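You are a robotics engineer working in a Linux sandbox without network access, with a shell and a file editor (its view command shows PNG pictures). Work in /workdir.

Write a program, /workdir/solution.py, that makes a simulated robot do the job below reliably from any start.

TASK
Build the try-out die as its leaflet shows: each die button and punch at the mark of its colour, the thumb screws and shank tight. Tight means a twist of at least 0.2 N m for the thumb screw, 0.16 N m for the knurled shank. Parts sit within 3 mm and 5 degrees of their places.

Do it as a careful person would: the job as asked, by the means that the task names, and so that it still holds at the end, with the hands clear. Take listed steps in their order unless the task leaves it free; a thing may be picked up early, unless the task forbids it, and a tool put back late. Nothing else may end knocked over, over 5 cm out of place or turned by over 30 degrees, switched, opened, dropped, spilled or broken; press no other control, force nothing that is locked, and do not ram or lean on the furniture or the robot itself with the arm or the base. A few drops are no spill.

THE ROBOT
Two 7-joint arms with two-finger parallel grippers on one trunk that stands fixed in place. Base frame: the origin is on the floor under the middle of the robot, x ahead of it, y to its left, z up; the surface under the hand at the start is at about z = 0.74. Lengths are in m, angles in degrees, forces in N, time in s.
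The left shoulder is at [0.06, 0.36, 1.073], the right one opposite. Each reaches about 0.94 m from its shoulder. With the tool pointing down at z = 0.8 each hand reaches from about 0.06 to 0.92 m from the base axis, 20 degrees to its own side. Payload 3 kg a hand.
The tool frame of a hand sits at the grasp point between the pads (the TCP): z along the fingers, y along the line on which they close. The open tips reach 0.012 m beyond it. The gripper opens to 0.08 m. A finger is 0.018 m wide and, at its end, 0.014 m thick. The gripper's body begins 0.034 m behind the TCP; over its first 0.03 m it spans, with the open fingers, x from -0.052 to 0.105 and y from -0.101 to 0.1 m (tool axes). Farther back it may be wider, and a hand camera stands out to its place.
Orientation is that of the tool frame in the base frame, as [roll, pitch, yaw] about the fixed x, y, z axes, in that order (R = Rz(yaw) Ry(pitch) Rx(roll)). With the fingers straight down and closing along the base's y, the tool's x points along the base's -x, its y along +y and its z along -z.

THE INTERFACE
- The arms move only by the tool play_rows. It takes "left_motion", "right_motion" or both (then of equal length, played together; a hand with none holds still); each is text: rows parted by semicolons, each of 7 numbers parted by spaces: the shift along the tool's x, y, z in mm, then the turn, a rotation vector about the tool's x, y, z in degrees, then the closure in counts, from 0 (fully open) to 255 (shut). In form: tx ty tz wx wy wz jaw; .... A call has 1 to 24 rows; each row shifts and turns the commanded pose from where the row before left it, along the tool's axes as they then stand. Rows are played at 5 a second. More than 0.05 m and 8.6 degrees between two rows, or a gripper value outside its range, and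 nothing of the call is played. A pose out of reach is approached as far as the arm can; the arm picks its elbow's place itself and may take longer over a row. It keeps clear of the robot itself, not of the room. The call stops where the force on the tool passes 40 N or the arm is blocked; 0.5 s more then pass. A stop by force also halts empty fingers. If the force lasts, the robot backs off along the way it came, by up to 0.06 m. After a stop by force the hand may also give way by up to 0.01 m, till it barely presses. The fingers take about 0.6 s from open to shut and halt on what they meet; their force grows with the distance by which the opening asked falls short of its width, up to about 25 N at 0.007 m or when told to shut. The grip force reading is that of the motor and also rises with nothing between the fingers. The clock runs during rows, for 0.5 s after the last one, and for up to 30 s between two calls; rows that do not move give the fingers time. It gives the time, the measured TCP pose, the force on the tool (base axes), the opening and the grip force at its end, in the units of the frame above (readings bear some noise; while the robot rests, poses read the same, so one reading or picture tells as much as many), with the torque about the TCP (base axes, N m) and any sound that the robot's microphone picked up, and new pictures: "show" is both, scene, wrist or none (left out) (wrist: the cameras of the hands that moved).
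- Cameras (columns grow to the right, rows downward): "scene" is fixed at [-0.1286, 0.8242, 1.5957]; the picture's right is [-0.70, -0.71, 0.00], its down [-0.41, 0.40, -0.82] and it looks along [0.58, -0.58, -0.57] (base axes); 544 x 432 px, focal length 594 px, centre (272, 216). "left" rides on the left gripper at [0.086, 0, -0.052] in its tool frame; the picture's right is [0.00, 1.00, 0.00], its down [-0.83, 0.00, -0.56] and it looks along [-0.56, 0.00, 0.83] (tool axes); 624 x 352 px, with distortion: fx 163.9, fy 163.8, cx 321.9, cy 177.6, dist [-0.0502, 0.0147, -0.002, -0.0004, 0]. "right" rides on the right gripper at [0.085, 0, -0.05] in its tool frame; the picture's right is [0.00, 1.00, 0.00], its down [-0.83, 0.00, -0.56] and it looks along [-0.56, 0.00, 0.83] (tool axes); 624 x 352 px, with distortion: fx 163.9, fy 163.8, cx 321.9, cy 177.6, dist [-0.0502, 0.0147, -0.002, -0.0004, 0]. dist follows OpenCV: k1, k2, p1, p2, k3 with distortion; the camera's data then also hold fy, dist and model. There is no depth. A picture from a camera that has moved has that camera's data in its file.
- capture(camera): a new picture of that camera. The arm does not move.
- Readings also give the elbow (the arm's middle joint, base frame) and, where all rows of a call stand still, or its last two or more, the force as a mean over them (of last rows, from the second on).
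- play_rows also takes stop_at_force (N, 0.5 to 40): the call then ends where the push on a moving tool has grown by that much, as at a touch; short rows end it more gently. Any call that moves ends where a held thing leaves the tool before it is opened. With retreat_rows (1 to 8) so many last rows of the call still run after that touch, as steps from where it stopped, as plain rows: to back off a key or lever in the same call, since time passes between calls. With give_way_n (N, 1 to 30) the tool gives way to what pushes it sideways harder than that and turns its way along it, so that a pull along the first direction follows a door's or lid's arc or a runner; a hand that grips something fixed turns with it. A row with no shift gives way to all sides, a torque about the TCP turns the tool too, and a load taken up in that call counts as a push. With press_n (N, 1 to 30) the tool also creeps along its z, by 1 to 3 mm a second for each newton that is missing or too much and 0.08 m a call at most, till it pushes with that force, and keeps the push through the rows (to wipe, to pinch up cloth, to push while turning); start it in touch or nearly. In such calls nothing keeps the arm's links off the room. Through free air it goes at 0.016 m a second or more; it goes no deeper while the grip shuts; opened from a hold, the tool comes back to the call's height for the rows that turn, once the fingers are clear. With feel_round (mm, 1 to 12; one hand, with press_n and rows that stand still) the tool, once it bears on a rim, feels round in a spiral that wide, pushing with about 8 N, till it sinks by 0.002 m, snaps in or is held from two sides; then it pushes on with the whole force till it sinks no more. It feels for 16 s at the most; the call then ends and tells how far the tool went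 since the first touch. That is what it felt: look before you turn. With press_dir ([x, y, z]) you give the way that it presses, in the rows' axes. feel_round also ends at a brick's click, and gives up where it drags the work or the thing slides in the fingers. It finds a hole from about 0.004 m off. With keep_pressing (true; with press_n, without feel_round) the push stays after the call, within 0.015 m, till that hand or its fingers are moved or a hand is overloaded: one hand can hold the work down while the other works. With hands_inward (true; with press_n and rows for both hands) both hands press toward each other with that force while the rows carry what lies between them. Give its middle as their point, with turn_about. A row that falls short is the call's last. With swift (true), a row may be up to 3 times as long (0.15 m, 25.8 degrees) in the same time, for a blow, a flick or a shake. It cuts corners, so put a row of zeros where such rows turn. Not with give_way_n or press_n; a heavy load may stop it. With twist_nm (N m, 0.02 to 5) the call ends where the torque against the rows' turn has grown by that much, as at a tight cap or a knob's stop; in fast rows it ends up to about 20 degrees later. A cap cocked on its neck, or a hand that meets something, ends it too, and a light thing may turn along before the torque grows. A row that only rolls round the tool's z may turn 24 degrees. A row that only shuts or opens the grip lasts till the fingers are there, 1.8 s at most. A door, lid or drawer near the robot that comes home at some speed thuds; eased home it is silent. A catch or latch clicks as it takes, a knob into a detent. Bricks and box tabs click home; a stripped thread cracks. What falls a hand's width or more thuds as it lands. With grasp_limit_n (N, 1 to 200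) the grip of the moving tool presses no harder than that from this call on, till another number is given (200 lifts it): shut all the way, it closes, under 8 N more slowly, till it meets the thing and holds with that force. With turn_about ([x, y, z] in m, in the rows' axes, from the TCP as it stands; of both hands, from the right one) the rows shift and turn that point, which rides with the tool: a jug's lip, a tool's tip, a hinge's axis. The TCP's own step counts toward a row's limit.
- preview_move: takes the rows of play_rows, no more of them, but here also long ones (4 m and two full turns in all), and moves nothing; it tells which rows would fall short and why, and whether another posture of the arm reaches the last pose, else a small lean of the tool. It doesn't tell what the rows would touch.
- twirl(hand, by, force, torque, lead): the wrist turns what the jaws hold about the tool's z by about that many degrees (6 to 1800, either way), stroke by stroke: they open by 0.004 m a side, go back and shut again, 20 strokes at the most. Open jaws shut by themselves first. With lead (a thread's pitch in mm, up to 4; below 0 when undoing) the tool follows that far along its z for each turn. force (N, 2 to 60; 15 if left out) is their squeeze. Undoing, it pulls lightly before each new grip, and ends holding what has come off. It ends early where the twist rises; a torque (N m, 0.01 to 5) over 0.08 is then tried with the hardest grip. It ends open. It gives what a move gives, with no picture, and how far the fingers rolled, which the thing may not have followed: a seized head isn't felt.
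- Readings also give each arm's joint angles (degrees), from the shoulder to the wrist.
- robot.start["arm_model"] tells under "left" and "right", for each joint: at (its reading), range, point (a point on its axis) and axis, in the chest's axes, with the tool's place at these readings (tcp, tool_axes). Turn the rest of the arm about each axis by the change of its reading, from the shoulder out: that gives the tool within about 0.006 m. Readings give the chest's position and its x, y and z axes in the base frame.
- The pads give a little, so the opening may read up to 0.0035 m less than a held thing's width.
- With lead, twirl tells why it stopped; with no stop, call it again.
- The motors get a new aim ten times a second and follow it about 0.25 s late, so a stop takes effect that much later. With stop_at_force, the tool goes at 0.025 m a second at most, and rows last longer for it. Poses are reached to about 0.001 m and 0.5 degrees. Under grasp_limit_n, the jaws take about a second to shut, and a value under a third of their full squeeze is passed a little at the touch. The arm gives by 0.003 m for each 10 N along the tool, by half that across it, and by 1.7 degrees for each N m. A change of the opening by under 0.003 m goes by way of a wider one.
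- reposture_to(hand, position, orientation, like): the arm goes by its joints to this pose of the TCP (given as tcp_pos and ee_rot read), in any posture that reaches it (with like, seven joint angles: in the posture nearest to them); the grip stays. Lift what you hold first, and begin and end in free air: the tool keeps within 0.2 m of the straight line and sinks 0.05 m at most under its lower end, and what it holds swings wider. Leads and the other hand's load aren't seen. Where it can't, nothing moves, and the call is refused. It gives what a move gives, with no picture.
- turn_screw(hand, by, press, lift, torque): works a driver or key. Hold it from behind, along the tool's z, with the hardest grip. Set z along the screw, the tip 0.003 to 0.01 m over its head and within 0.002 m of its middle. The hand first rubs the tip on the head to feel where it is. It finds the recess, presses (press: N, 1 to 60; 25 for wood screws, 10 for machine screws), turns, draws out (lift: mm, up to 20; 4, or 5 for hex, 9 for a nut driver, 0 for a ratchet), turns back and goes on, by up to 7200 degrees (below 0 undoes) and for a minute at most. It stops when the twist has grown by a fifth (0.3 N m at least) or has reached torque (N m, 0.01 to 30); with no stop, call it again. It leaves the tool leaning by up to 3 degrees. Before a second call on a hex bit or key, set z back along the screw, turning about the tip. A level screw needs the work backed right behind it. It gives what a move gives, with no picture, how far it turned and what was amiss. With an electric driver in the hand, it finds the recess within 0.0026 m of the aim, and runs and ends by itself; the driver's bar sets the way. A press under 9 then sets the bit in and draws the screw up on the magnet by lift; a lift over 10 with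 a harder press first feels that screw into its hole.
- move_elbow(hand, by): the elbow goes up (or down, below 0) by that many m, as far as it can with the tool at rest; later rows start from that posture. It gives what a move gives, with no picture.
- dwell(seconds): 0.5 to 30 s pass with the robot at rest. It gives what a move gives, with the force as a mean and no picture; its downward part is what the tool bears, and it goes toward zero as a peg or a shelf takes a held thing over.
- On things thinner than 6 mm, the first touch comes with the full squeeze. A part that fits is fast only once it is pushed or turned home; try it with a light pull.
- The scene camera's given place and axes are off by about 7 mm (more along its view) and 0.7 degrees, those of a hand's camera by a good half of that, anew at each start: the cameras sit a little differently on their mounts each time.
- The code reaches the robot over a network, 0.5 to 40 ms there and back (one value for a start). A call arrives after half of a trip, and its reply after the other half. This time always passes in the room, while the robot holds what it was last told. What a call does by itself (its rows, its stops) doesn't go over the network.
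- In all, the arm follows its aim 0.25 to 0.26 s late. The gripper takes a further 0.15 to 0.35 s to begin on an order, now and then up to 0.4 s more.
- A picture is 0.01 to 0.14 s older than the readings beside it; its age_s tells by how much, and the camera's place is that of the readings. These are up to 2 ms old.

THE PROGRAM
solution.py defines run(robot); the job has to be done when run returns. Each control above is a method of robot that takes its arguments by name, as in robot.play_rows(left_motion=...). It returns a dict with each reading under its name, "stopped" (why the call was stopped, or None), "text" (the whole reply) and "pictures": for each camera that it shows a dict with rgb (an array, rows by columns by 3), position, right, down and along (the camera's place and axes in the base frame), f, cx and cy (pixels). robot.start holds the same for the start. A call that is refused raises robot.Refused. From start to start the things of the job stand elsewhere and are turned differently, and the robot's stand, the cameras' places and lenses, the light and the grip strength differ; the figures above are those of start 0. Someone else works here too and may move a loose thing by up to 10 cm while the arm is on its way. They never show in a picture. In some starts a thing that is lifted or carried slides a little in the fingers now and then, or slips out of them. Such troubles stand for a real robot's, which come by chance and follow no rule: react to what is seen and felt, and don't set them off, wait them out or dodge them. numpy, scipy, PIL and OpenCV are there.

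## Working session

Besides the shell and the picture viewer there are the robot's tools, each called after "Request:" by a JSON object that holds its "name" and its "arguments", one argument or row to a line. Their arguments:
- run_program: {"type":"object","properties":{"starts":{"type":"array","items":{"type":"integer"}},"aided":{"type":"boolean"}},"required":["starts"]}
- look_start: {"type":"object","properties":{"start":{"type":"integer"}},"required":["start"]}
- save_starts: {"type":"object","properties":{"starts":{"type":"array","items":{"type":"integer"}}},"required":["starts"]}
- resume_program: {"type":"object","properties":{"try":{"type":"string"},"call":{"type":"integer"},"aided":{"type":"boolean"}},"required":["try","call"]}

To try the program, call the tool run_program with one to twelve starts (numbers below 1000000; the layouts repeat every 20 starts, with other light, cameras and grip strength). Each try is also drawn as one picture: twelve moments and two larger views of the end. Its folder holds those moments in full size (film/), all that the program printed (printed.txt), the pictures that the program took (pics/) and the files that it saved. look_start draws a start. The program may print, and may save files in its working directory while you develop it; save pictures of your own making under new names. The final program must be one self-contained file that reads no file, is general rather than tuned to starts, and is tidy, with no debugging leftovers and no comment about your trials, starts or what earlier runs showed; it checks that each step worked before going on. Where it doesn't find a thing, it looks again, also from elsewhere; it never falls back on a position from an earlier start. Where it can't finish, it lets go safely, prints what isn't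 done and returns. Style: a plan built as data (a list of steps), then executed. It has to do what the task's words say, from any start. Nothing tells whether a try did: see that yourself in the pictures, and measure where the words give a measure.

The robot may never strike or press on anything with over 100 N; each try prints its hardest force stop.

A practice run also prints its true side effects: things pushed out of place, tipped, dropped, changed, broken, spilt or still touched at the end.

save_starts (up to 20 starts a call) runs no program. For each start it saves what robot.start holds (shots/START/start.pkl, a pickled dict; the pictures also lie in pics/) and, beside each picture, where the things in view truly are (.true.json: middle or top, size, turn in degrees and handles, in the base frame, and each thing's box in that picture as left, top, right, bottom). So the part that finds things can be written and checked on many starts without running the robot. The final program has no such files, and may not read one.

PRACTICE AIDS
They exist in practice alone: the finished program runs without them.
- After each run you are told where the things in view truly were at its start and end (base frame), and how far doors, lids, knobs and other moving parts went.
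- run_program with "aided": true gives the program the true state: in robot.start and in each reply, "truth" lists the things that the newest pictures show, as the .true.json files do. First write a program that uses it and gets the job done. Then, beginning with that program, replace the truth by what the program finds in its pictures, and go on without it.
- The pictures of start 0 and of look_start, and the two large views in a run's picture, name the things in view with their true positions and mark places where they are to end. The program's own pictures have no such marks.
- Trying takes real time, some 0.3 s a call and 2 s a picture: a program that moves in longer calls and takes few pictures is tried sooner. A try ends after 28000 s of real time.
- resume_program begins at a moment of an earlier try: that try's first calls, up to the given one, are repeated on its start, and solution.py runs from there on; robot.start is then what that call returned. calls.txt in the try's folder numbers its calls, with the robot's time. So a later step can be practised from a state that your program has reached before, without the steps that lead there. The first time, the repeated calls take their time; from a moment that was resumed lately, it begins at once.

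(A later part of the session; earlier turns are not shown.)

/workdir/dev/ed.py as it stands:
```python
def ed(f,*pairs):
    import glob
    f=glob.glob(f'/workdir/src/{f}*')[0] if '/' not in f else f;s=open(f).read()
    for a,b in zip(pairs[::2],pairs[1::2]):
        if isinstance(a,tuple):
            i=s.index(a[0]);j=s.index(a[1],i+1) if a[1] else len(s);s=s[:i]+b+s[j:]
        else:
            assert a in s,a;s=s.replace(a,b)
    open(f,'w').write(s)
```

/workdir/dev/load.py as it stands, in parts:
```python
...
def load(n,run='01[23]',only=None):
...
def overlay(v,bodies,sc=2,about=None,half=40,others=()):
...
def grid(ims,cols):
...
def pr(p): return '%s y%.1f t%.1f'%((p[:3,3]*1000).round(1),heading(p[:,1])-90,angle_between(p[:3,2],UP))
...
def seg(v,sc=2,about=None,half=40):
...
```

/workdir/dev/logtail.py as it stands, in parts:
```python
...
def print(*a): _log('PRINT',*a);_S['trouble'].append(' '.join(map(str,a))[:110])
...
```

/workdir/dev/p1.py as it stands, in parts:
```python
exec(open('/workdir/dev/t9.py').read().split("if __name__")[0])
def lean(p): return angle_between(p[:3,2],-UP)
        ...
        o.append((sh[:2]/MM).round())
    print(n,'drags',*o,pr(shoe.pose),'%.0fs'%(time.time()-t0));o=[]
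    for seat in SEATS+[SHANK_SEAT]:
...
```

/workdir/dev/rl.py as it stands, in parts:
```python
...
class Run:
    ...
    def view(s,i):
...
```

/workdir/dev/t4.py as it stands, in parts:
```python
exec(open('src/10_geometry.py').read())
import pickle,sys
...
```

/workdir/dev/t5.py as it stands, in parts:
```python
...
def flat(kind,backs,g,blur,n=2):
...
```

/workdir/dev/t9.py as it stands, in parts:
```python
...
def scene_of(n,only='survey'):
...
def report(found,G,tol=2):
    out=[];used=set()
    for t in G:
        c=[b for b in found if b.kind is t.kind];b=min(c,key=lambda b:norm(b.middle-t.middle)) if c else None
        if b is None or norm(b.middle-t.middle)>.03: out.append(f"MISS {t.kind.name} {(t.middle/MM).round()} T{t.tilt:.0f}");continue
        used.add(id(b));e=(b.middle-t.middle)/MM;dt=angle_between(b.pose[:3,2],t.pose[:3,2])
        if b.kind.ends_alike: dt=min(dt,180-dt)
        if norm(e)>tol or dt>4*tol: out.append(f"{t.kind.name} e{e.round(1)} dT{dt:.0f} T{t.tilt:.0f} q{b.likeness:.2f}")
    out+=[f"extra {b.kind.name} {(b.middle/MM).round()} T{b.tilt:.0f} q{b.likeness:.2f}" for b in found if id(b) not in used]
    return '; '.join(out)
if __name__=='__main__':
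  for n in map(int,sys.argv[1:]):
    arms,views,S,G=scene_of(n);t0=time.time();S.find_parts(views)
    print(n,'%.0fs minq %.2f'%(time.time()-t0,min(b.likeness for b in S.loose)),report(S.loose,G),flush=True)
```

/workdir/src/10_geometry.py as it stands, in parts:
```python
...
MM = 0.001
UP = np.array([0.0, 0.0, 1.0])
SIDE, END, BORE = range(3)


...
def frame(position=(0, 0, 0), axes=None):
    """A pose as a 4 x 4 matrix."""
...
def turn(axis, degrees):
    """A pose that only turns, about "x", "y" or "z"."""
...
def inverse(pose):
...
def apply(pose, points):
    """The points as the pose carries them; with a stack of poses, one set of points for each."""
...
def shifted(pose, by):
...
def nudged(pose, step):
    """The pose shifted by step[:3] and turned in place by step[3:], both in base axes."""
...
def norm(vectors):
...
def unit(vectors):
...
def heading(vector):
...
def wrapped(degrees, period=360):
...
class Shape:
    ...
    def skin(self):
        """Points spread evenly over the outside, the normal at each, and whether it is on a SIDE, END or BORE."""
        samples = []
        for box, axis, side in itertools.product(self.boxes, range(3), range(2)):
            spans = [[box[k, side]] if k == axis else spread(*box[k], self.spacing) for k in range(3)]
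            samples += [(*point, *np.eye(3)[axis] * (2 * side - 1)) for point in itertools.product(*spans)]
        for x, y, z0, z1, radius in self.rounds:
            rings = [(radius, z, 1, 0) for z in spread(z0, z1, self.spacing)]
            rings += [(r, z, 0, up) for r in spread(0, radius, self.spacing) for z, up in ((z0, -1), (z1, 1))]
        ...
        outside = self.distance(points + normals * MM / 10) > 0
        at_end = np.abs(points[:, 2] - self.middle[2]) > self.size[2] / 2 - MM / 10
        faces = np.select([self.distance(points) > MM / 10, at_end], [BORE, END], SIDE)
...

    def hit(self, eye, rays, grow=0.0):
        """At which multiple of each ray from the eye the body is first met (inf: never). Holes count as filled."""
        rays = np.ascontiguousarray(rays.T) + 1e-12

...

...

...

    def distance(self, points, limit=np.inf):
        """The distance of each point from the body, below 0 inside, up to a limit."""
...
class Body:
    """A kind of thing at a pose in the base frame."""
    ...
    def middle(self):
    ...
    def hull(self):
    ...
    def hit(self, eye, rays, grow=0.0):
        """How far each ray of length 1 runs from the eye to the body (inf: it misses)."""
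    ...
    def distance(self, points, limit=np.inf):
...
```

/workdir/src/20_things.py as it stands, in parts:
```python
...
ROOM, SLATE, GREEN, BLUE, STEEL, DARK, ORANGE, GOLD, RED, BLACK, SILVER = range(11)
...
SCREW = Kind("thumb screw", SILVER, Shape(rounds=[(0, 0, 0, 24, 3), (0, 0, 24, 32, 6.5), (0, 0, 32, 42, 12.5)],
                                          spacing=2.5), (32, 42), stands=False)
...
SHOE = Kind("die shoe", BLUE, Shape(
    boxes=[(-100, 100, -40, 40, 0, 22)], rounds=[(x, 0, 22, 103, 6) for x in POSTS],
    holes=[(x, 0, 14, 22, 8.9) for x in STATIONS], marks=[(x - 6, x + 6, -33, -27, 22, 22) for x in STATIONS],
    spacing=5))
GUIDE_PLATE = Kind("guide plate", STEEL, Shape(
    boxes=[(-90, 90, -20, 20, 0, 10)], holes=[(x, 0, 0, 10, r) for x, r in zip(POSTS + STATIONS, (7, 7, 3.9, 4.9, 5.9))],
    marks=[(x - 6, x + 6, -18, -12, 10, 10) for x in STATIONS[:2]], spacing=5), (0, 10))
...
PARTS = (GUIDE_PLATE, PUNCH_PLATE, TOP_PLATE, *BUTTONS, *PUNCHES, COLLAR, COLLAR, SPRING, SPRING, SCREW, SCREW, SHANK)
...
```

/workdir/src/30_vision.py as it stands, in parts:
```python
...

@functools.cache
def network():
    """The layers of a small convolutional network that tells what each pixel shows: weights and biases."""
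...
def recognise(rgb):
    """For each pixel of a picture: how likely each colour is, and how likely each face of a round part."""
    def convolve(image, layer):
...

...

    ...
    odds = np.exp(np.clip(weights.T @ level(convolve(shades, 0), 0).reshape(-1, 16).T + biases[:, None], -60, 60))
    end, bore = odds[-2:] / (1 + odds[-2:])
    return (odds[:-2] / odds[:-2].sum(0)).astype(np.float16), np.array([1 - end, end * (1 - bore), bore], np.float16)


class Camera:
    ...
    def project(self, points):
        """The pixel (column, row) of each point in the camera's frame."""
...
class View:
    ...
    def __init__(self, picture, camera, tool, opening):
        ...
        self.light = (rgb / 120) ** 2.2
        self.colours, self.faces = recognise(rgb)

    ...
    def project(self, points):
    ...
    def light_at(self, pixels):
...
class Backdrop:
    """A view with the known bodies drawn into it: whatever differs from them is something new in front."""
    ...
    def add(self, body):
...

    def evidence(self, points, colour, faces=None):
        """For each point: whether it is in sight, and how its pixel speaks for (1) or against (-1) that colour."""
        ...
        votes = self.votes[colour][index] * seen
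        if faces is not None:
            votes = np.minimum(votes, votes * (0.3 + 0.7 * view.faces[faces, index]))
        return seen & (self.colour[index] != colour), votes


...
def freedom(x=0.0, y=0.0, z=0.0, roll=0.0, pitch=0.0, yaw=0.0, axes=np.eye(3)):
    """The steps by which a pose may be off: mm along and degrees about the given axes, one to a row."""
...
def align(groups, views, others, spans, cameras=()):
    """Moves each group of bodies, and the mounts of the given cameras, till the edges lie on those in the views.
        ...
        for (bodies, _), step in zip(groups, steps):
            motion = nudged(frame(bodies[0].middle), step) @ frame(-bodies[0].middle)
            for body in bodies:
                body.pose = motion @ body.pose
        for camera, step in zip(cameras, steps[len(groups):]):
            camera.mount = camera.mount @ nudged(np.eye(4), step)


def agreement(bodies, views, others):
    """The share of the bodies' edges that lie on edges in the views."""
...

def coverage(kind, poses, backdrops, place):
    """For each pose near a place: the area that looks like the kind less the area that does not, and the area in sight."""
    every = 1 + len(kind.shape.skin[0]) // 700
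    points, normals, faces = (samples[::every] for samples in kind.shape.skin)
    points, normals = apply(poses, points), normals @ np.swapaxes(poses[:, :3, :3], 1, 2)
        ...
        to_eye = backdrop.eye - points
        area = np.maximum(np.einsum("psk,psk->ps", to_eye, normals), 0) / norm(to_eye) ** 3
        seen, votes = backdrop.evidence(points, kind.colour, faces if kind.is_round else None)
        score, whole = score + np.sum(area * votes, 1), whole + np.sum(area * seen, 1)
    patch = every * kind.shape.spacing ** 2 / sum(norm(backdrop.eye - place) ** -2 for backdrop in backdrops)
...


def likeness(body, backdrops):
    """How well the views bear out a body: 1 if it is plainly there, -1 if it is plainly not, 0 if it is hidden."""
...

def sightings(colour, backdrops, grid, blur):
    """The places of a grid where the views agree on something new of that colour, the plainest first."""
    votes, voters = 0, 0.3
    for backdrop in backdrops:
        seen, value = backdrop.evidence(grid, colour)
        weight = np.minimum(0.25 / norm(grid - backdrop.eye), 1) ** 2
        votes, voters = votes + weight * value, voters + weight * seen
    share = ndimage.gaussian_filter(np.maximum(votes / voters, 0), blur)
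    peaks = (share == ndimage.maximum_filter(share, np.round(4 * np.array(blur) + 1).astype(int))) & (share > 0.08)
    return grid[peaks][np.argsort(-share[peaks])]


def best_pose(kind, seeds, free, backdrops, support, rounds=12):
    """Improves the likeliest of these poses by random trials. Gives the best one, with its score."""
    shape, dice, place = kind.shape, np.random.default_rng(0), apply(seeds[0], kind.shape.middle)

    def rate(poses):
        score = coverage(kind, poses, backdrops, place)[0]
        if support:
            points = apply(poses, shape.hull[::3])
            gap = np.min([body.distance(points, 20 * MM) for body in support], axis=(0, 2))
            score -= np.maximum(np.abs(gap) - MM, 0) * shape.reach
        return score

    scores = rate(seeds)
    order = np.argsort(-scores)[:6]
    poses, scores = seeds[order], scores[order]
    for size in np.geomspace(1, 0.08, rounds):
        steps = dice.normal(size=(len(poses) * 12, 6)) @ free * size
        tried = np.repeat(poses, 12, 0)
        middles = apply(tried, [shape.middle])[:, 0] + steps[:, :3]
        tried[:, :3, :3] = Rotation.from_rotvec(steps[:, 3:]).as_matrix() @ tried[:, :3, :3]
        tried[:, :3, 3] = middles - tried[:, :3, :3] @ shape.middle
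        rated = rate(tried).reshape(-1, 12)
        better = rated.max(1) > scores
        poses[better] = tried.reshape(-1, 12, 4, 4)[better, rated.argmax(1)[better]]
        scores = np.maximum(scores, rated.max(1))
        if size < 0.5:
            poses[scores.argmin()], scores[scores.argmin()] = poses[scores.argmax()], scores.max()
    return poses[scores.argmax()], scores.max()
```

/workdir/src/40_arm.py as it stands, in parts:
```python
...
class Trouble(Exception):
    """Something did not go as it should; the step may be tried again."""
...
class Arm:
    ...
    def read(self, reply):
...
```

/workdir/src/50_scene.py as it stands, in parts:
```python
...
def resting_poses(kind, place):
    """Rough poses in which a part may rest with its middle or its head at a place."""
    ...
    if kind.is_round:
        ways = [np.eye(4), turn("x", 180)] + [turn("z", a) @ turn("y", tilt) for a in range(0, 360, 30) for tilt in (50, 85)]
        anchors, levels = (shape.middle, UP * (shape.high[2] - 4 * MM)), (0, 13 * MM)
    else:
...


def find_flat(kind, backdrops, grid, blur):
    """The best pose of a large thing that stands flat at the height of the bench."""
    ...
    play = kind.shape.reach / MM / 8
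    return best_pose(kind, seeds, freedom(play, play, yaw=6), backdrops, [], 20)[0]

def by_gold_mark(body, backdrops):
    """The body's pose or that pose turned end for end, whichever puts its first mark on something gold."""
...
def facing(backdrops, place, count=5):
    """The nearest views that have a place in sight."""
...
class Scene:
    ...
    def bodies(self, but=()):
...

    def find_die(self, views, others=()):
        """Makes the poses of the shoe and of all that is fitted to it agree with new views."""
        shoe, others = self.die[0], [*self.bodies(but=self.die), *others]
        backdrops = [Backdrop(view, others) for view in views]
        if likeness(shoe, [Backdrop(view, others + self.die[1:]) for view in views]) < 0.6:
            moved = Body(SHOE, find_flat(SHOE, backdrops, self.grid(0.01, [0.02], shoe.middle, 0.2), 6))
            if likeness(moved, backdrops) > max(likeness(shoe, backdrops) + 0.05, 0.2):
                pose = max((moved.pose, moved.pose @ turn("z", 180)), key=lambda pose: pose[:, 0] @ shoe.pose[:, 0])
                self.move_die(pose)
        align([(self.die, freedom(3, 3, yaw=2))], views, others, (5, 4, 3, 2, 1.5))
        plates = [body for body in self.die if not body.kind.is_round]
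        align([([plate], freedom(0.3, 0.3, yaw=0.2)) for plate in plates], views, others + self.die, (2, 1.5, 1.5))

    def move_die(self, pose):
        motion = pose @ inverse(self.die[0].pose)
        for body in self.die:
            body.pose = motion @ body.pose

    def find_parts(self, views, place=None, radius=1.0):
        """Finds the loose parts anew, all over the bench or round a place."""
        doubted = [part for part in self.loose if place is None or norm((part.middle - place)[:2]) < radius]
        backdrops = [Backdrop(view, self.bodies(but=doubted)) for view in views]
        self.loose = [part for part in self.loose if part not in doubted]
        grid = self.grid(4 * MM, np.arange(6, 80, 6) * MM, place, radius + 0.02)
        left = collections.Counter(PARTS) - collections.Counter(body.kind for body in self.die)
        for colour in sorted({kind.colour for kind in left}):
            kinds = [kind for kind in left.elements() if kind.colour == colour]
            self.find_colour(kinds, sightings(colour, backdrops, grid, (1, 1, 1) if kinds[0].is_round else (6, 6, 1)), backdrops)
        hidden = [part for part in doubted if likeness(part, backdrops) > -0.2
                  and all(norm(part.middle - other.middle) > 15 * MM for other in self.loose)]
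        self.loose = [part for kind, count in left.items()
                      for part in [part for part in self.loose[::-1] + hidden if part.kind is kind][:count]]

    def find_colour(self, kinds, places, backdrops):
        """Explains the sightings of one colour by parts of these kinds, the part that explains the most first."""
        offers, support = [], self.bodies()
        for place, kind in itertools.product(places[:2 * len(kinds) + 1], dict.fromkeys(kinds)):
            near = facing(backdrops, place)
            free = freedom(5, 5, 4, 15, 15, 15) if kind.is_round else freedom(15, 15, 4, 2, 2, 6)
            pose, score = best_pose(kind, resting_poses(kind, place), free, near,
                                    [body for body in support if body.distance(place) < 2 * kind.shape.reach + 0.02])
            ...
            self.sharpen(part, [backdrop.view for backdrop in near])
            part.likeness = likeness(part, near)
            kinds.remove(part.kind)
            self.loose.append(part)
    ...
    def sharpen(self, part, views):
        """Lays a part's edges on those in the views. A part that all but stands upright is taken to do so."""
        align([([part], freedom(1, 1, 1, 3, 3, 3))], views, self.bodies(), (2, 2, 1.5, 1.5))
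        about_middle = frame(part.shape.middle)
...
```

```bash
cd /workdir; export OMP_NUM_THREADS=1; PYTHONPATH=dev python - <<'E'
from ed import ed
ed('30',('def sightings(',None),'''def sightings(colour, backdrops, grid, blur):
    """The places of a grid where two or more views agree on something new of that colour, the plainest first."""
    votes, voters, loudest = 0, 0.3, 0
    for backdrop in backdrops:
        seen, value = backdrop.evidence(grid, colour)
        weight = np.minimum(0.25 / norm(grid - backdrop.eye), 1) ** 2
        votes, voters, loudest = votes + weight * value, voters + weight * seen, np.maximum(loudest, weight * value)
    share = ndimage.gaussian_filter(np.maximum((votes - 0.8 * loudest) / voters, 0), blur)
    peaks = (share == ndimage.maximum_filter(share, np.round(4 * np.array(blur) + 1).astype(int))) & (share > 0.03)
    return grid[peaks][np.argsort(-share[peaks])]


def slant(poses):
    """By how many degrees each pose is off standing or lying flat."""
    return wrapped(np.degrees(np.arccos(np.clip(poses[:, 2, 2], -1, 1))), 90)


def best_pose(kind, seeds, free, backdrops, support, rounds=12):
    """Improves the likeliest of these poses by random trials. Gives the best one, with its score."""
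    shape, dice, place = kind.shape, np.random.default_rng(0), apply(seeds[0], kind.shape.middle)
    feelers = np.vstack([shape.hull[::3], shape.skin[0][::len(shape.skin[0]) // 20]])

    def rate(poses):
        score = coverage(kind, poses, backdrops, place)[0]
        if support:
            gap = np.min([body.distance(apply(poses, feelers), 20 * MM) for body in support], axis=(0, 2))
            score -= 0.12 * np.abs(score) * (np.abs(slant(poses)) > 0.1) + np.maximum(np.abs(gap) - MM / 2, 0) * shape.reach
        return score

    scores = rate(seeds)
    order = np.argsort(-scores)
    firsts = np.sort(np.unique(np.round(seeds[order, 2, 2], 1), return_index=True)[1])
    order = order[np.r_[firsts, np.delete(np.arange(len(order)), firsts)][:8]]
    poses, scores = seeds[order], scores[order]
    for size in np.geomspace(1, 0.08, rounds):
        steps = dice.normal(size=(len(poses) * 10, 6)) * (dice.random((len(poses) * 10, 6)) < 0.6) @ free * size
        tried = np.repeat(poses, 10, 0)
        middles = apply(tried, [shape.middle])[:, 0] + steps[:, :3]
        tried[:, :3, :3] = Rotation.from_rotvec(steps[:, 3:]).as_matrix() @ tried[:, :3, :3]
        slight = np.radians(slant(tried)) * (np.abs(np.radians(slant(tried))) * shape.reach < 4 * MM)
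        tried[:, :3, :3] = Rotation.from_rotvec(unit(np.cross(tried[:, :3, 2], UP)) * slight[:, None]).as_matrix() @ tried[:, :3, :3]
        tried[:, :3, 3] = middles - tried[:, :3, :3] @ shape.middle
        rated = rate(tried).reshape(-1, 10)
        better = rated.max(1) > scores
        poses[better] = tried.reshape(-1, 10, 4, 4)[better, rated.argmax(1)[better]]
        scores = np.maximum(scores, rated.max(1))
        if size < 0.25:
            poses[scores.argmin()], scores[scores.argmin()] = poses[scores.argmax()], scores.max()
    return poses[scores.argmax()], scores.max()
''',
'def coverage(kind','''def lock_on(bodies, free, views, others, guesses=()):
    """Aligns bodies that move as one: from where they are, else also from poses round about. Gives the agreement."""
    def aligned(pose, span):
        move_together(bodies, pose)
        align([(bodies, free)], views, others, np.geomspace(span, 1.5, 4 + span // 3))
        return agreement(bodies, views, others), bodies[0].pose

    before, dice = bodies[0].pose, np.random.default_rng(0)
    share, pose = aligned(before, 4)
    if share < 0.6:
        guesses = [before, *guesses, *(nudged(before, step) for step in dice.normal(size=(8, 6)) @ free)]
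        rival = max((aligned(guess, 18) for guess in guesses), key=lambda option: option[0])
        if rival[0] > share + 0.04:
            share, pose = rival
    move_together(bodies, pose)
    return share


def coverage(kind''',
'''            motion = nudged(frame(bodies[0].middle), step) @ frame(-bodies[0].middle)
            for body in bodies:
                body.pose = motion @ body.pose
''','''            move_together(bodies, nudged(frame(bodies[0].middle), step) @ shifted(bodies[0].pose, -bodies[0].middle))
''')
s=open('src/10_geometry.py').read()
open('src/10_geometry.py','w').write(s+'''

def move_together(bodies, pose):
    """Gives the first body that pose; the others ride along with it."""
    motion = pose @ inverse(bodies[0].pose)
    for body in bodies:
        body.pose = motion @ body.pose
''')
ed('50',"for tilt in (50, 85)]","for tilt in (50, 90)]","(0, 13 * MM)","(0, 12 * MM)",
"            part.likeness = likeness(part, near)\n","            if len(part.shape.marks):\n                part.pose = by_gold_mark(part, near)\n",
"align([([part], freedom(1, 1, 1, 3, 3, 3))], views, self.bodies(), (2, 2, 1.5, 1.5))",
"""if not part.kind.is_round:
            lock_on([part], freedom(4, 4, 1, 1, 1, 2), views, self.bodies(but=[part]))
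        align([([part], freedom(1, 1, 0.5, 3, 3, 3))], views, self.bodies(), (2, 2, 1.5, 1.5))""")
ed('/workdir/dev/t9.py'," q{b.likeness:.2f}","","'%.0fs minq %.2f'%(time.time()-t0,min(b.likeness for b in S.loose))","'%.0fs'%(time.time()-t0)",
"        if b.kind.ends_alike","        if b.kind is GUIDE_PLATE and b.pose[:,0]@t.pose[:,0]<0: out.append('FLIPPED')\n        if b.kind.ends_alike")
E
cat > dev/par.sh <<'E'
# par.sh script: all 20 layouts on two CPUs
export OMP_NUM_THREADS=1; cd /workdir
s=$1; shift; L=${*:-0 1 2 3 4 5 6 7 8 9 10 11 12 13 14 15 16 17 18 19}
echo $L | tr ' ' '\n' | xargs -P2 -I{} sh -c "python dev/$s {} > /tmp/par_{}.txt 2>&1"
for n in $L; do cut -c1-600 /tmp/par_$n.txt; done
E
sh dev/par.sh t9.py; python - <<'E'
import pickle,glob,collections
D=pickle.load(open(glob.glob('/workdir/runs/01[23]_start1/data.pkl')[0],'rb'));print(collections.Counter(v['tag'] for v in D['views']))
E
```

```text
0 17s FLIPPED
1 19s MISS silver punch [771. 300. 769.] T0; brass collar e[-0.7  0.1 -2.1] dT90 T90; FLIPPED; extra silver punch [639. 532. 745.] T90
2 19s MISS silver punch [771. 239. 769.] T0; FLIPPED; extra silver punch [677. 431. 747.] T90
3 17s FLIPPED
4 17s FLIPPED
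5 17s silver punch e[ 0.3 -3.6 -0.4] dT8 T9; FLIPPED
6 17s FLIPPED
7 20s FLIPPED
8 18s silver punch e[-1.4 -0.   3.8] dT9 T100; FLIPPED
9 18s brass collar e[-0.1  0.4 -1.8] dT90 T90; FLIPPED
10 17s MISS silver punch [730. 228. 783.] T0; FLIPPED; extra silver punch [638. 420. 761.] T37
11 19s MISS black punch [711.  67. 781.] T0; MISS silver die button [580. 164. 762.] T0; FLIPPED; MISS thumb screw [631.  48. 775.] T0; MISS knurled shank [544. 122. 760.] T0; extra silver die button [630.  51. 788.] T0; extra black punch [701. 108. 759.] T89; extra thumb screw [691. 425. 754.] T54; extra knurled shank [681. 114. 771.] T0
12 17s FLIPPED
13 18s MISS black die button [607. 430. 748.] T89; MISS silver punch [793. 420. 769.] T0; FLIPPED
14 19s FLIPPED
15 19s FLIPPED
16 19s MISS silver punch [701. 334. 781.] T0; FLIPPED
17 20s FLIPPED; thumb screw e[-9.3  1.  13. ] dT106 T73
18 19s FLIPPED; MISS thumb screw [631. 248. 775.] T0; extra thumb screw [751. 626. 754.] T56
19 20s MISS silver punch [697. 233. 781.] T0; FLIPPED; extra silver punch [619. 415. 766.] T41
Counter({'survey': 14, 'thumb screw': 4, 'die spring': 4, 'brass collar': 4, 'black punch': 2, 'gold die button': 2, 'gold punch': 2, 'silver die button': 2, 'silver punch': 2, 'black die button': 2, 'punch plate': 2, 'guide plate': 2, 'top plate': 2, 'die shoe': 2})
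```

```bash
cd /workdir; export OMP_NUM_THREADS=1; PYTHONPATH=dev python - <<'E'
from ed import ed
ed('30','votes - 0.8 * loudest','votes - loudest','(share > 0.03)','(share > 0.02)')
ed('50',('    return max((body.pose, body.pose @ turn("z", 180)), key=lambda pose: sum(','def facing'),'''
    def warmth(pose):
        points, total = apply(pose, patch[:, :, 0]), 0
        for backdrop in backdrops:
            light = backdrop.view.light_at(backdrop.view.project(points))[backdrop.evidence(points, GOLD)[0]]
            total += np.sum(light[:, 0] > 2 * light[:, 2])
        return total

    return max((body.pose, body.pose @ turn("z", 180)), key=warmth)


''',"if offer[0].kind in kinds and likeness(*offer[:2]) > 0.3]","if offer[0].kind in kinds and is_there(*offer[:2])]")
ed('30','def sightings(','''def is_there(body, backdrops):
    """Whether the views bear out a body, and at least two of them each by itself."""
    return likeness(body, backdrops) > 0.25 and sum(likeness(body, [backdrop]) > 0.2 for backdrop in backdrops) > 1


def sightings(''')
E
cat > dev/t10.py <<'E'
# close-up pairs
exec(open('/workdir/dev/t9.py').read().split("if __name__")[0])
for n in map(int,sys.argv[1:]):
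    arms,views,S,G=scene_of(n,None);V=[v for v in views if v.d['tag'] not in('survey','die shoe')];t0=time.time();o=[];k=0
    for a,b in zip(V[::2],V[1::2]):
        c=[g for g in G if g.kind.name==a.d['tag']]
        if not c or a.d['tag']!=b.d['tag']: continue
        g=min(c,key=lambda g:norm(g.middle-(a.eye+b.eye)/2))
        if g.tilt<3 and g.kind.colour not in(SILVER,BLACK,DARK,STEEL): continue
        S.loose=[Body(x.kind,x.pose) for x in G];old=list(S.loose);S.find_parts([a,b],g.middle,.1);k+=1
        r=report([p for p in S.loose if p not in old and norm(p.middle-g.middle)<.02],[g],1.5)
        if r: o.append('*'+r)
        r=report(S.loose,G,6)
        if r: o.append('('+r+')')
    print(n,k,'%.0fs'%(time.time()-t0),*o)
E
sh dev/par.sh t9.py
```

```text
0 17s 
1 18s brass collar e[-0.7  0.1 -2.1] dT90 T90
2 18s 
3 17s 
4 17s 
5 16s silver punch e[ 0.3 -3.6 -0.4] dT8 T9
6 17s 
7 18s 
8 17s silver punch e[-1.4 -0.   3.8] dT9 T100
9 17s brass collar e[-0.1  0.4 -1.8] dT90 T90
10 17s 
11 18s MISS black punch [711.  67. 781.] T0; MISS knurled shank [544. 122. 760.] T0; extra black punch [701. 108. 759.] T89; extra knurled shank [681. 114. 771.] T0
12 18s 
13 16s MISS black die button [607. 430. 748.] T89; MISS silver punch [793. 420. 769.] T0
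14 18s 
15 18s 
16 17s MISS silver punch [701. 334. 781.] T0
17 18s thumb screw e[-9.3  1.  13. ] dT106 T73
18 17s 
19 19s MISS silver punch [697. 233. 781.] T0
```

```bash
cd /workdir; sh dev/par.sh t10.py 0 1 2 5 6 8 9 13 16 17
```

```text
0 8 11s *thumb screw e[-0.3 -1.1  2.8] dT0 T0
1 9 14s *brass collar e[ 2.6 -0.4 -3.8] dT90 T90 (black punch e[-0.1 -0.9  7.6] dT10 T0; brass collar e[ 2.6 -0.4 -3.8] dT90 T90) *thumb screw e[ 6.6 -9.4 -1.8] dT31 T0 (brass collar e[ 0.1 -0.2 -0.3] dT90 T90; thumb screw e[ 6.6 -9.4 -1.8] dT31 T0) (brass collar e[ 0.6 -0.  -2.5] dT90 T90)
2 9 11s *thumb screw e[ 4.4 -1.1 -9. ] dT0 T0 (thumb screw e[ 4.4 -1.1 -9. ] dT0 T0) (thumb screw e[ 3.3 -2.3 -9.1] dT0 T0) *gold die button e[-0.5  0.6  1.7] dT90 T90 (gold die button e[-0.5  0.6  1.7] dT90 T90)
5 8 10s *silver punch e[ 1.3 -2.9  1.4] dT8 T9 (gold punch e[ 1.4 -2.2  6.5] dT16 T0)
6 10 13s *gold die button e[ 1.5  0.3 -0.1] dT2 T90 (die spring e[ 2.7 -3.7 -9. ] dT0 T0) *gold punch e[0.2 1.3 1. ] dT3 T87 (MISS black die button [583. 333. 762.] T0; MISS black punch [777. 226. 769.] T0; MISS knurled shank [669. 190. 772.] T0; extra black die button [ 624. -388.  770.] T0; extra black punch [ 629. -437.  777.] T62; extra knurled shank [ 610. -483.  777.] T121)
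8 8 11s *silver punch e[-1.   0.5  3.8] dT9 T100
9 9 12s *brass collar e[ 0.6  0.4 -4.1] dT90 T90 (brass collar e[ 0.6  0.4 -4.1] dT90 T90) *thumb screw e[-0.8  0.3  2. ] dT0 T0 (thumb screw e[10.4 -1.2 -9.7] dT0 T0) *MISS thumb screw [631. 198. 775.] T0 *black punch e[-1.   0.2  1.6] dT0 T0
13 10 12s *MISS thumb screw [631. 198. 775.] T0 (MISS silver die button [539. 351. 748.] T90; thumb screw e[ -0.7 -14.7  -2.2] dT39 T0; extra silver die button [711. 143. 750.] T0) (silver punch e[12.4  4.  -0.5] dT23 T0)
16 9 11s *thumb screw e[ 1.1 -1.3 -2.9] dT2 T0 *MISS silver punch [701. 334. 781.] T0; extra silver die button [706. 334. 798.] T22 (MISS silver die button [526. 275. 750.] T0; MISS silver punch [701. 334. 781.] T0; extra silver die button [706. 334. 798.] T22)
17 8 10s *thumb screw e[-11.1   0.7  13.5] dT108 T73 (thumb screw e[-11.1   0.7  13.5] dT108 T73; thumb screw e[ 10.9   1.8 -10.7] dT9 T9) *thumb screw e[ 3.   0.  -0.7] dT7 T9
```

```bash
cd /workdir; export OMP_NUM_THREADS=1; cat > /tmp/a.py <<'E'
exec(open('/workdir/dev/t9.py').read().split("if __name__")[0])
def face(v,sc,about,half):
    p=v.colours[7:].sum(0).astype('f');im=(np.stack([v.faces[2],v.faces[1],v.faces[0]],-1).astype('f')*p[:,None]*255).reshape(352,624,3).astype('uint8');im=cv2.resize(im,None,fx=sc,fy=sc,interpolation=cv2.INTER_NEAREST)
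    u=np.clip(v.project(about),half,(624-half,352-half)).astype(int);return im[(u[1]-half)*sc:(u[1]+half)*sc,(u[0]-half)*sc:(u[0]+half)*sc][::-1,::-1]
ims=[]
for n,name,f in ((1,'brass collar',lambda g:g.tilt),(2,'thumb screw',lambda g:g.middle[2]),(2,'gold die button',lambda g:0),(13,'thumb screw',lambda g:-norm(g.middle-(.631,.198,.775))),(16,'silver punch',lambda g:0),(17,'thumb screw',lambda g:g.tilt)):
    arms,views,S,G=scene_of(n,None);g=max([g for g in G if g.kind.name==name],key=f);V=sorted([v for v in views if v.d['tag']==name],key=lambda v:norm(v.eye-g.middle))[:2]
    S.loose=[Body(x.kind,x.pose) for x in G];S.find_parts(V,g.middle,.1);b=min(S.loose,key=lambda p:norm(p.middle-g.middle));O=S.bodies(but=[b]);bd=[Backdrop(v,O) for v in V]
    print(n,name,*['%s T%.0f cov %.0f lik %.2f agr %.2f |'%(x.kind.name,x.tilt,coverage(x.kind,x.pose[None],bd,g.middle)[0][0]*1e6,likeness(x,bd),agreement([x],V,O)) for x in (g,b)])
    for v in V: ims+=[overlay(v,[g],3,g.middle,33),seg(v,3,g.middle,33),face(v,3,g.middle,33)]
cv2.imwrite('view/a.png',grid(ims,6))
E
python /tmp/a.py
```

```text
1 brass collar brass collar T90 cov 211 lik 0.41 agr 0.68 | brass collar T0 cov 308 lik 0.61 agr 0.44 |
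2 thumb screw thumb screw T0 cov 656 lik 0.84 agr 0.51 | thumb screw T0 cov 551 lik 0.83 agr 0.38 |
2 gold die button gold die button T90 cov 168 lik 0.45 agr 0.56 | gold die button T0 cov 178 lik 0.57 agr 0.36 |
13 thumb screw thumb screw T0 cov 590 lik 0.80 agr 0.62 | thumb screw T0 cov 598 lik 0.80 agr 0.57 |
16 silver punch silver punch T0 cov 112 lik 0.21 agr 0.57 | silver die button T22 cov 141 lik 0.41 agr 0.31 |
17 thumb screw thumb screw T73 cov 247 lik 0.60 agr 0.44 | thumb screw T92 cov 238 lik 0.63 agr 0.34 |
```

View /workdir/view/a.png

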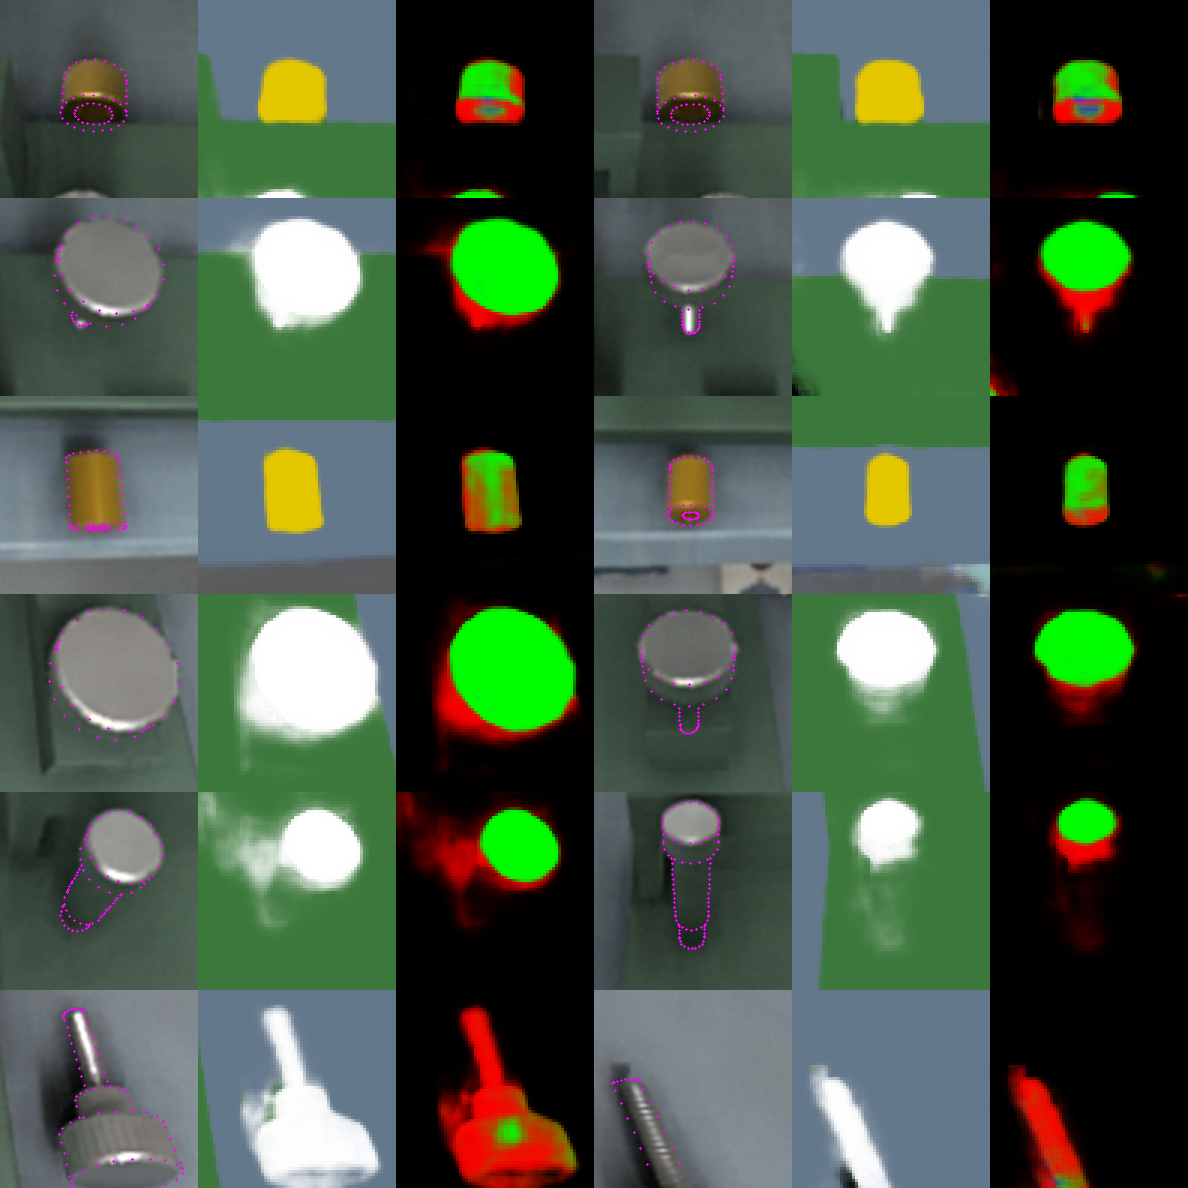

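```bash
cd /workdir; export OMP_NUM_THREADS=1; PYTHONPATH=dev python - <<'E'
from ed import ed
ed('10','SIDE, END, BORE = range(3)\n','','whether it is on a SIDE, END or BORE','whether it lies over a bore',
('        at_end = np.abs','    def hit(self, eye, rays, grow=0.0):\n        """At which'),'''        return points[outside], normals[outside], self.distance(points[outside]) > MM / 10

''')
ed('30','''how likely each colour is, and how likely each face of a round part."""''','''how likely each colour is, and whether it is dull, bright or a bore."""''',
'''    end, bore = odds''','''    bright, bore = odds''',
"    return (odds[:-2] / odds[:-2].sum(0)).astype(np.float16), np.array([1 - end, end * (1 - bore), bore], np.float16)",
"    return np.float16(odds[:-2] / odds[:-2].sum(0)), np.float16([1 - bright, bright * (1 - bore), bore])",
'self.colours, self.faces =','self.colours, self.sheens =','def evidence(self, points, colour, faces=None)','def evidence(self, points, colour, sheens=None)',
'''        if faces is not None:
            votes = np.minimum(votes, votes * (0.3 + 0.7 * view.faces[faces, index]))
''','''        if sheens is not None:
            mirrors_bench = (sheens == DULL) & (colour == SILVER)
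            votes *= np.where(votes > 0, 0.3 + 0.7 * view.sheens[sheens, index], 1 - 0.7 * mirrors_bench)
''',
'@functools.cache\ndef network','DULL, BRIGHT, BORE = range(3)  # metal is bright where it mirrors what is above it\n\n\n@functools.cache\ndef network',
'points, normals, faces = (samples','points, normals, bores = (samples',
('        area = np.maximum(np.einsum("psk','        score, whole = score +'),'''        squareness = np.einsum("psk,psk->ps", to_eye, normals)
        area = np.maximum(squareness, 0) / norm(to_eye) ** 3
        sheens = np.where(bores, BORE, 2 * squareness * normals[..., 2] > to_eye[..., 2]) if kind.is_round else None
        seen, votes = backdrop.evidence(points, kind.colour, sheens)
''',
'def best_pose(','def best_poses(','Gives the best one, with its score.','Gives those that differ, the best first.',
('        if size < 0.25:',None),'''    poses = poses[np.argsort(-scores)]
    ends = apply(poses, [shape.low * UP, shape.high * UP]).reshape(-1, 6)
    return [pose for index, pose in enumerate(poses) if np.all(norm(ends[:index] - ends[index]) > 4 * MM)]
''',
('    feelers = np.vstack','    scores = rate(seeds)'),'',
'scores = rate(seeds)','scores = plausibility(kind, seeds, backdrops, place, support)','rated = rate(tried)','rated = plausibility(kind, tried, backdrops, place, support)',
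'def best_poses(','''def plausibility(kind, poses, backdrops, place, support):
    """The coverage of each pose, less something where it leans, floats over its support or is sunk in it."""
    shape, score = kind.shape, coverage(kind, poses, backdrops, place)[0]
    if support:
        feelers = apply(poses, np.vstack([shape.hull[::3], shape.skin[0][::len(shape.skin[0]) // 20]]))
        gap = np.min([body.distance(feelers, 20 * MM) for body in support], axis=(0, 2))
        score -= 0.12 * np.abs(score) * (np.abs(slant(poses)) > 5) + np.maximum(np.abs(gap) - MM, 0) * shape.reach
    return score


def best_poses(''')
ed('50','return best_pose(kind, seeds','return best_poses(kind, seeds',
('        offers, support = [], self.bodies()','            if len(part.shape.marks)'),'''        def merit(part, near, place, support):
            return plausibility(part.kind, part.pose[None], near, place, support)[0]

        offers, bodies = [], self.bodies()
        for place, kind in itertools.product(places[:2 * len(kinds) + 1], dict.fromkeys(kinds)):
            near = facing(backdrops, place)
            support = [body for body in bodies if body.distance(place) < 2 * kind.shape.reach + 0.02]
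            free = freedom(5, 5, 4, 15, 15, 15) if kind.is_round else freedom(15, 15, 4, 2, 2, 6)
            poses = best_poses(kind, resting_poses(kind, place), free, near, support)[:3]
            poses += [part.pose for part in former if part.kind is kind and part.distance(place) < 0.01]
            offers += [(Body(kind, pose), near, place, support) for pose in poses]
        while offers := [offer for offer in offers if offer[0].kind in kinds and is_there(*offer[:2])]:
            merits = [merit(*offer) for offer in offers]
            favourite, near, *where = offers[np.argmax(merits)]
            rivals = [offer[0] for offer, value in zip(offers, merits)
                      if value >= max(merits) - abs(max(merits)) / 3 and norm(offer[0].middle - favourite.middle) < 0.025]
            views = [backdrop.view for backdrop in near]
            for part in rivals:
                self.sharpen(part, views)
            part = max(rivals, key=lambda part: merit(part, near, *where) * agreement([part], views, self.bodies()))
            offers = [offer for offer in offers if offer[0] is not part]
''','def find_colour(self, kinds, places, backdrops):','def find_colour(self, kinds, places, backdrops, former):',
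"            self.find_colour(kinds, sightings(colour, backdrops, grid, (1, 1, 1) if kinds[0].is_round else (6, 6, 1)), backdrops)",
"            places = sightings(colour, backdrops, grid, (1, 1, 1) if kinds[0].is_round else (6, 6, 1))\n            self.find_colour(kinds, places, backdrops, doubted)")
ed('/workdir/dev/t10.py',"S.loose=[Body(x.kind,x.pose) for x in G];","S.loose=[Body(x.kind,x.pose) for x in G if x is not g];")
E
sh dev/par.sh t10.py 0 1 2 5 6 8 9 13 16 17; sh dev/par.sh t9.py 1 5 8 9 11 13 16 17 19 0
```

```text
0 8 15s *thumb screw e[-0.3 -1.3  2.8] dT0 T0 *thumb screw e[-0.7  0.2  1.4] dT0 T0
1 9 16s
2 9 14s *thumb screw e[ 9.1 -0.6 -1.1] dT28 T0 (thumb screw e[ 9.1 -0.6 -1.1] dT28 T0) *black punch e[-0.8  0.1  1.3] dT1 T0
5 8 13s *silver punch e[ 1.7 -3.4  0.4] dT10 T9
6 10 17s (MISS black die button [583. 333. 762.] T0; MISS black punch [777. 226. 769.] T0; MISS knurled shank [669. 190. 772.] T0; extra black die button [ 623. -414.  773.] T29; extra black punch [ 630. -442.  779.] T48; extra knurled shank [ 621. -385.  779.] T180)
8 8 15s (knurled shank e[-0.9 -7.3 -6.5] dT40 T0) *silver punch e[-1.   0.4  2.9] dT8 T100
9 9 16s *brass collar e[0.  0.1 0.2] dT34 T90 (brass collar e[0.  0.1 0.2] dT34 T90) *thumb screw e[-0.7  0.3  1.7] dT0 T0 *MISS thumb screw [631. 198. 775.] T0 (MISS thumb screw [631. 198. 775.] T0) *black punch e[-1.   0.2  1.6] dT0 T0
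13 10 16s *MISS thumb screw [631. 198. 775.] T0 (MISS thumb screw [631. 198. 775.] T0) (MISS thumb screw [631. 198. 775.] T0; thumb screw e[  1.8 -16.7  -2.9] dT39 T0; extra thumb screw [710. 131. 753.] T92) *silver die button e[0.6 1.2 3.5] dT42 T90 (silver die button e[0.6 1.2 3.5] dT42 T90)
16 9 14s *thumb screw e[ 1.4 -1.5 -3.7] dT2 T0
17 8 15s *thumb screw e[-0.7 -0.3  2.9] dT7 T73 *thumb screw e[ 2.5 -0.  -0.4] dT7 T9
1 23s 
5 21s silver punch e[ 0.7 -4.   0.2] dT9 T9
8 19s 
9 23s 
11 21s MISS black punch [711.  67. 781.] T0; MISS knurled shank [544. 122. 760.] T0; extra black punch [703. 123. 759.] T91; extra knurled shank [681. 114. 771.] T0
13 22s 
16 20s 
17 22s 
19 23s 
0 20s 
```

```bash
cd /workdir; export OMP_NUM_THREADS=1; PYTHONPATH=dev python - <<'E'
from ed import ed
ed('50',('    def find_die(',None),'''    def find_die(self, views, others=()):
        """Makes the poses of the shoe and of all that is fitted to it agree with new views."""
        shoe, before, others = self.die[0], self.die[0].pose, [*self.bodies(but=self.die), *others]
        if lock_on(self.die, freedom(6, 6, yaw=4), views, others) < 0.45:
            move_together(self.die, before)
            pose = find_flat(SHOE, [Backdrop(view, others) for view in views], self.grid(0.01, [0.02], shoe.middle, 0.2), 6)
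            pose = max((pose, pose @ turn("z", 180)), key=lambda pose: pose[:, 0] @ before[:, 0])
            if lock_on(self.die, freedom(6, 6, yaw=4), views, others, [pose]) < 0.4:
                move_together(self.die, before)
                raise Trouble("the die shoe is not where it was")
        plates = [body for body in self.die if not body.kind.is_round]
        align([([plate], freedom(0.3, 0.3, yaw=0.2)) for plate in plates], views, others + self.die, (2, 1.5, 1.5))

    def find_parts(self, views, place=None, radius=1.0):
        """Finds the loose parts anew, all over the bench or round a place."""
        doubted = [part for part in self.loose if place is None or norm((part.middle - place)[:2]) < radius]
        backdrops = [Backdrop(view, self.bodies(but=doubted)) for view in views]
        self.loose = [part for part in self.loose if part not in doubted]
        grid = self.grid(4 * MM, np.arange(6, 126, 6) * MM, place, radius + 0.02)
        unfitted = collections.Counter(PARTS) - collections.Counter(body.kind for body in self.die)
        for colour in sorted({kind.colour for kind in unfitted}):
            kinds = [kind for kind in unfitted.elements() if kind.colour == colour]
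            places = (sightings(colour, backdrops, grid, (1, 1, 1)) if kinds[0].is_round
                      else sightings(colour, backdrops, grid[::3, ::3], (2, 2, 1)))
            self.find_colour(kinds, places, backdrops, doubted)
        for part in doubted:
            if (sum(other.kind is part.kind for other in self.loose) < unfitted[part.kind] and likeness(part, backdrops) > -0.1
                    and all(norm(part.middle - other.middle) > 15 * MM for other in self.loose)):
                self.loose.append(part)

    def find_colour(self, kinds, places, backdrops, former):
        """Explains the sightings of one colour by parts of these kinds, the part that explains the most first."""
        def merit(part, near, place, support):
            return plausibility(part.kind, part.pose[None], near, place, support)[0]

        offers, bodies = [], self.bodies()
        for place, kind in itertools.product(places[:2 * len(kinds) + 1], dict.fromkeys(kinds)):
            near = facing(backdrops, place)
            support = [body for body in bodies if body.distance(place) < 2 * kind.shape.reach + 0.02] or [self.bench]
            free = freedom(5, 5, 4, 15, 15, 15) if kind.is_round else freedom(15, 15, 4, 2, 2, 6)
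            poses = best_poses(kind, resting_poses(kind, place), free, near, support)[:3]
            poses += [part.pose for part in former if part.kind is kind and part.distance(place) < 0.01]
            offers += [(Body(kind, pose), near, place, support) for pose in poses]
        while offers := [offer for offer in offers if offer[0].kind in kinds and is_there(*offer[:2]) and merit(*offer) > 0]:
            favourite, near, *where = max(offers, key=lambda offer: merit(*offer))
            rivals = [part for part, *_ in offers if norm(part.middle - favourite.middle) < 0.025
                      and merit(part, near, *where) > 0.65 * merit(favourite, near, *where)]
            views = [backdrop.view for backdrop in near]
            shares = {part: self.sharpen(part, views) for part in rivals}
            part = max(rivals, key=lambda part: merit(part, near, *where) * shares[part])
            offers = [offer for offer in offers if offer[0] not in rivals]
            is_extra = sum(other.kind is part.kind for other in self.die + self.loose) >= PARTS.count(part.kind)
            if shares[part] > (0.5 if is_extra else 0.25):
                if len(part.shape.marks):
                    part.pose = by_gold_mark(part, near)
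                kinds.remove(part.kind)
                self.loose.append(part)
                for backdrop in backdrops:
                    backdrop.add(part)

    def sharpen(self, part, views):
        """Lays a part's edges on those in the views and sets it on what bears it. Gives the agreement."""
        others, about_middle = self.bodies(but=[part]), frame(part.shape.middle)
        if not part.kind.is_round:
            lock_on([part], freedom(4, 4, 1, 1, 1, 2), views, others)
        align([([part], freedom(1, 1, 1, 3, 3, 3))], views, others, (3, 2, 2, 1.5, 1.5))
        if part.kind.ends_alike and part.tilt > 90:
            part.pose = part.pose @ about_middle @ turn("x", 180) @ inverse(about_middle)
        if np.radians(part.tilt) * part.shape.reach < (1.5 * MM if part.kind.stands else 0.8 * MM):
            part.pose = frame(part.middle) @ turn("z", heading(part.pose[:, 0])) @ inverse(about_middle)
        poses = np.array([shifted(part.pose, UP * height) for height in np.linspace(4 * MM, -4 * MM, 21)])
        gaps = np.min([body.gaps(part.shape, poses, MM) for body in others], 0)
        if borne := np.argmax(gaps < min(gaps[0], 0) - 0.2 * MM):
            part.pose = poses[borne - 1]
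        align([([part], freedom(1, 1, yaw=2))], views, others, (2, 1.5, 1.5))
        return agreement([part], views, others)
''')
E
cat > /tmp/a.py <<'E'
exec(open('/workdir/dev/t9.py').read().split("if __name__")[0])
for n in (9,13):
    arms,views,S,G=scene_of(n,None);print([pr(g.pose) for g in G if g.kind is SCREW]);g=min(G,key=lambda g:norm(g.middle-(.631,.198,.775)));V=[v for v in views if v.d['tag']=='thumb screw'];print([(v.eye/MM).round() for v in V])
E
python /tmp/a.py;  sh dev/par.sh t10.py 0 2 6 9 13 16
```

```text
['[631.  198.1 754.1] y-90.0 t0.0', '[708.1 204.  752.1] y-226.0 t0.0']
[array([609., 227., 896.]), array([553., 196., 896.]), array([668., 232., 895.]), array([630., 202., 895.])]
['[631.1 198.1 754. ] y-90.0 t0.0', '[707.2 154.  740.1] y-218.0 t0.0']
[array([681., 181., 920.]), array([623., 154., 922.]), array([603., 228., 897.]), array([549., 199., 897.])]
0 8 16s *thumb screw e[-0.9  8.   2.8] dT30 T0 (thumb screw e[-0.9  8.   2.8] dT30 T0) *silver punch e[-0.5  0.7  1.4] dT2 T2
2 9 15s *thumb screw e[ 9.  -0.6 -1.2] dT28 T0 (thumb screw e[ 9.  -0.6 -1.2] dT28 T0)
6 10 21s
9 9 16s *brass collar e[-0.   0.2  0.2] dT34 T90 (brass collar e[-0.   0.2  0.2] dT34 T90) *MISS thumb screw [631. 198. 775.] T0 (MISS thumb screw [631. 198. 775.] T0)
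13 10 17s *MISS thumb screw [631. 198. 775.] T0 (MISS thumb screw [631. 198. 775.] T0) (thumb screw e[  2.1 -16.7  -3.1] dT39 T0) *silver die button e[0.4 1.3 4.5] dT42 T90 (silver die button e[0.4 1.3 4.5] dT42 T90)
16 9 17s *thumb screw e[ 1.3 -1.1 -0.1] dT0 T0
```

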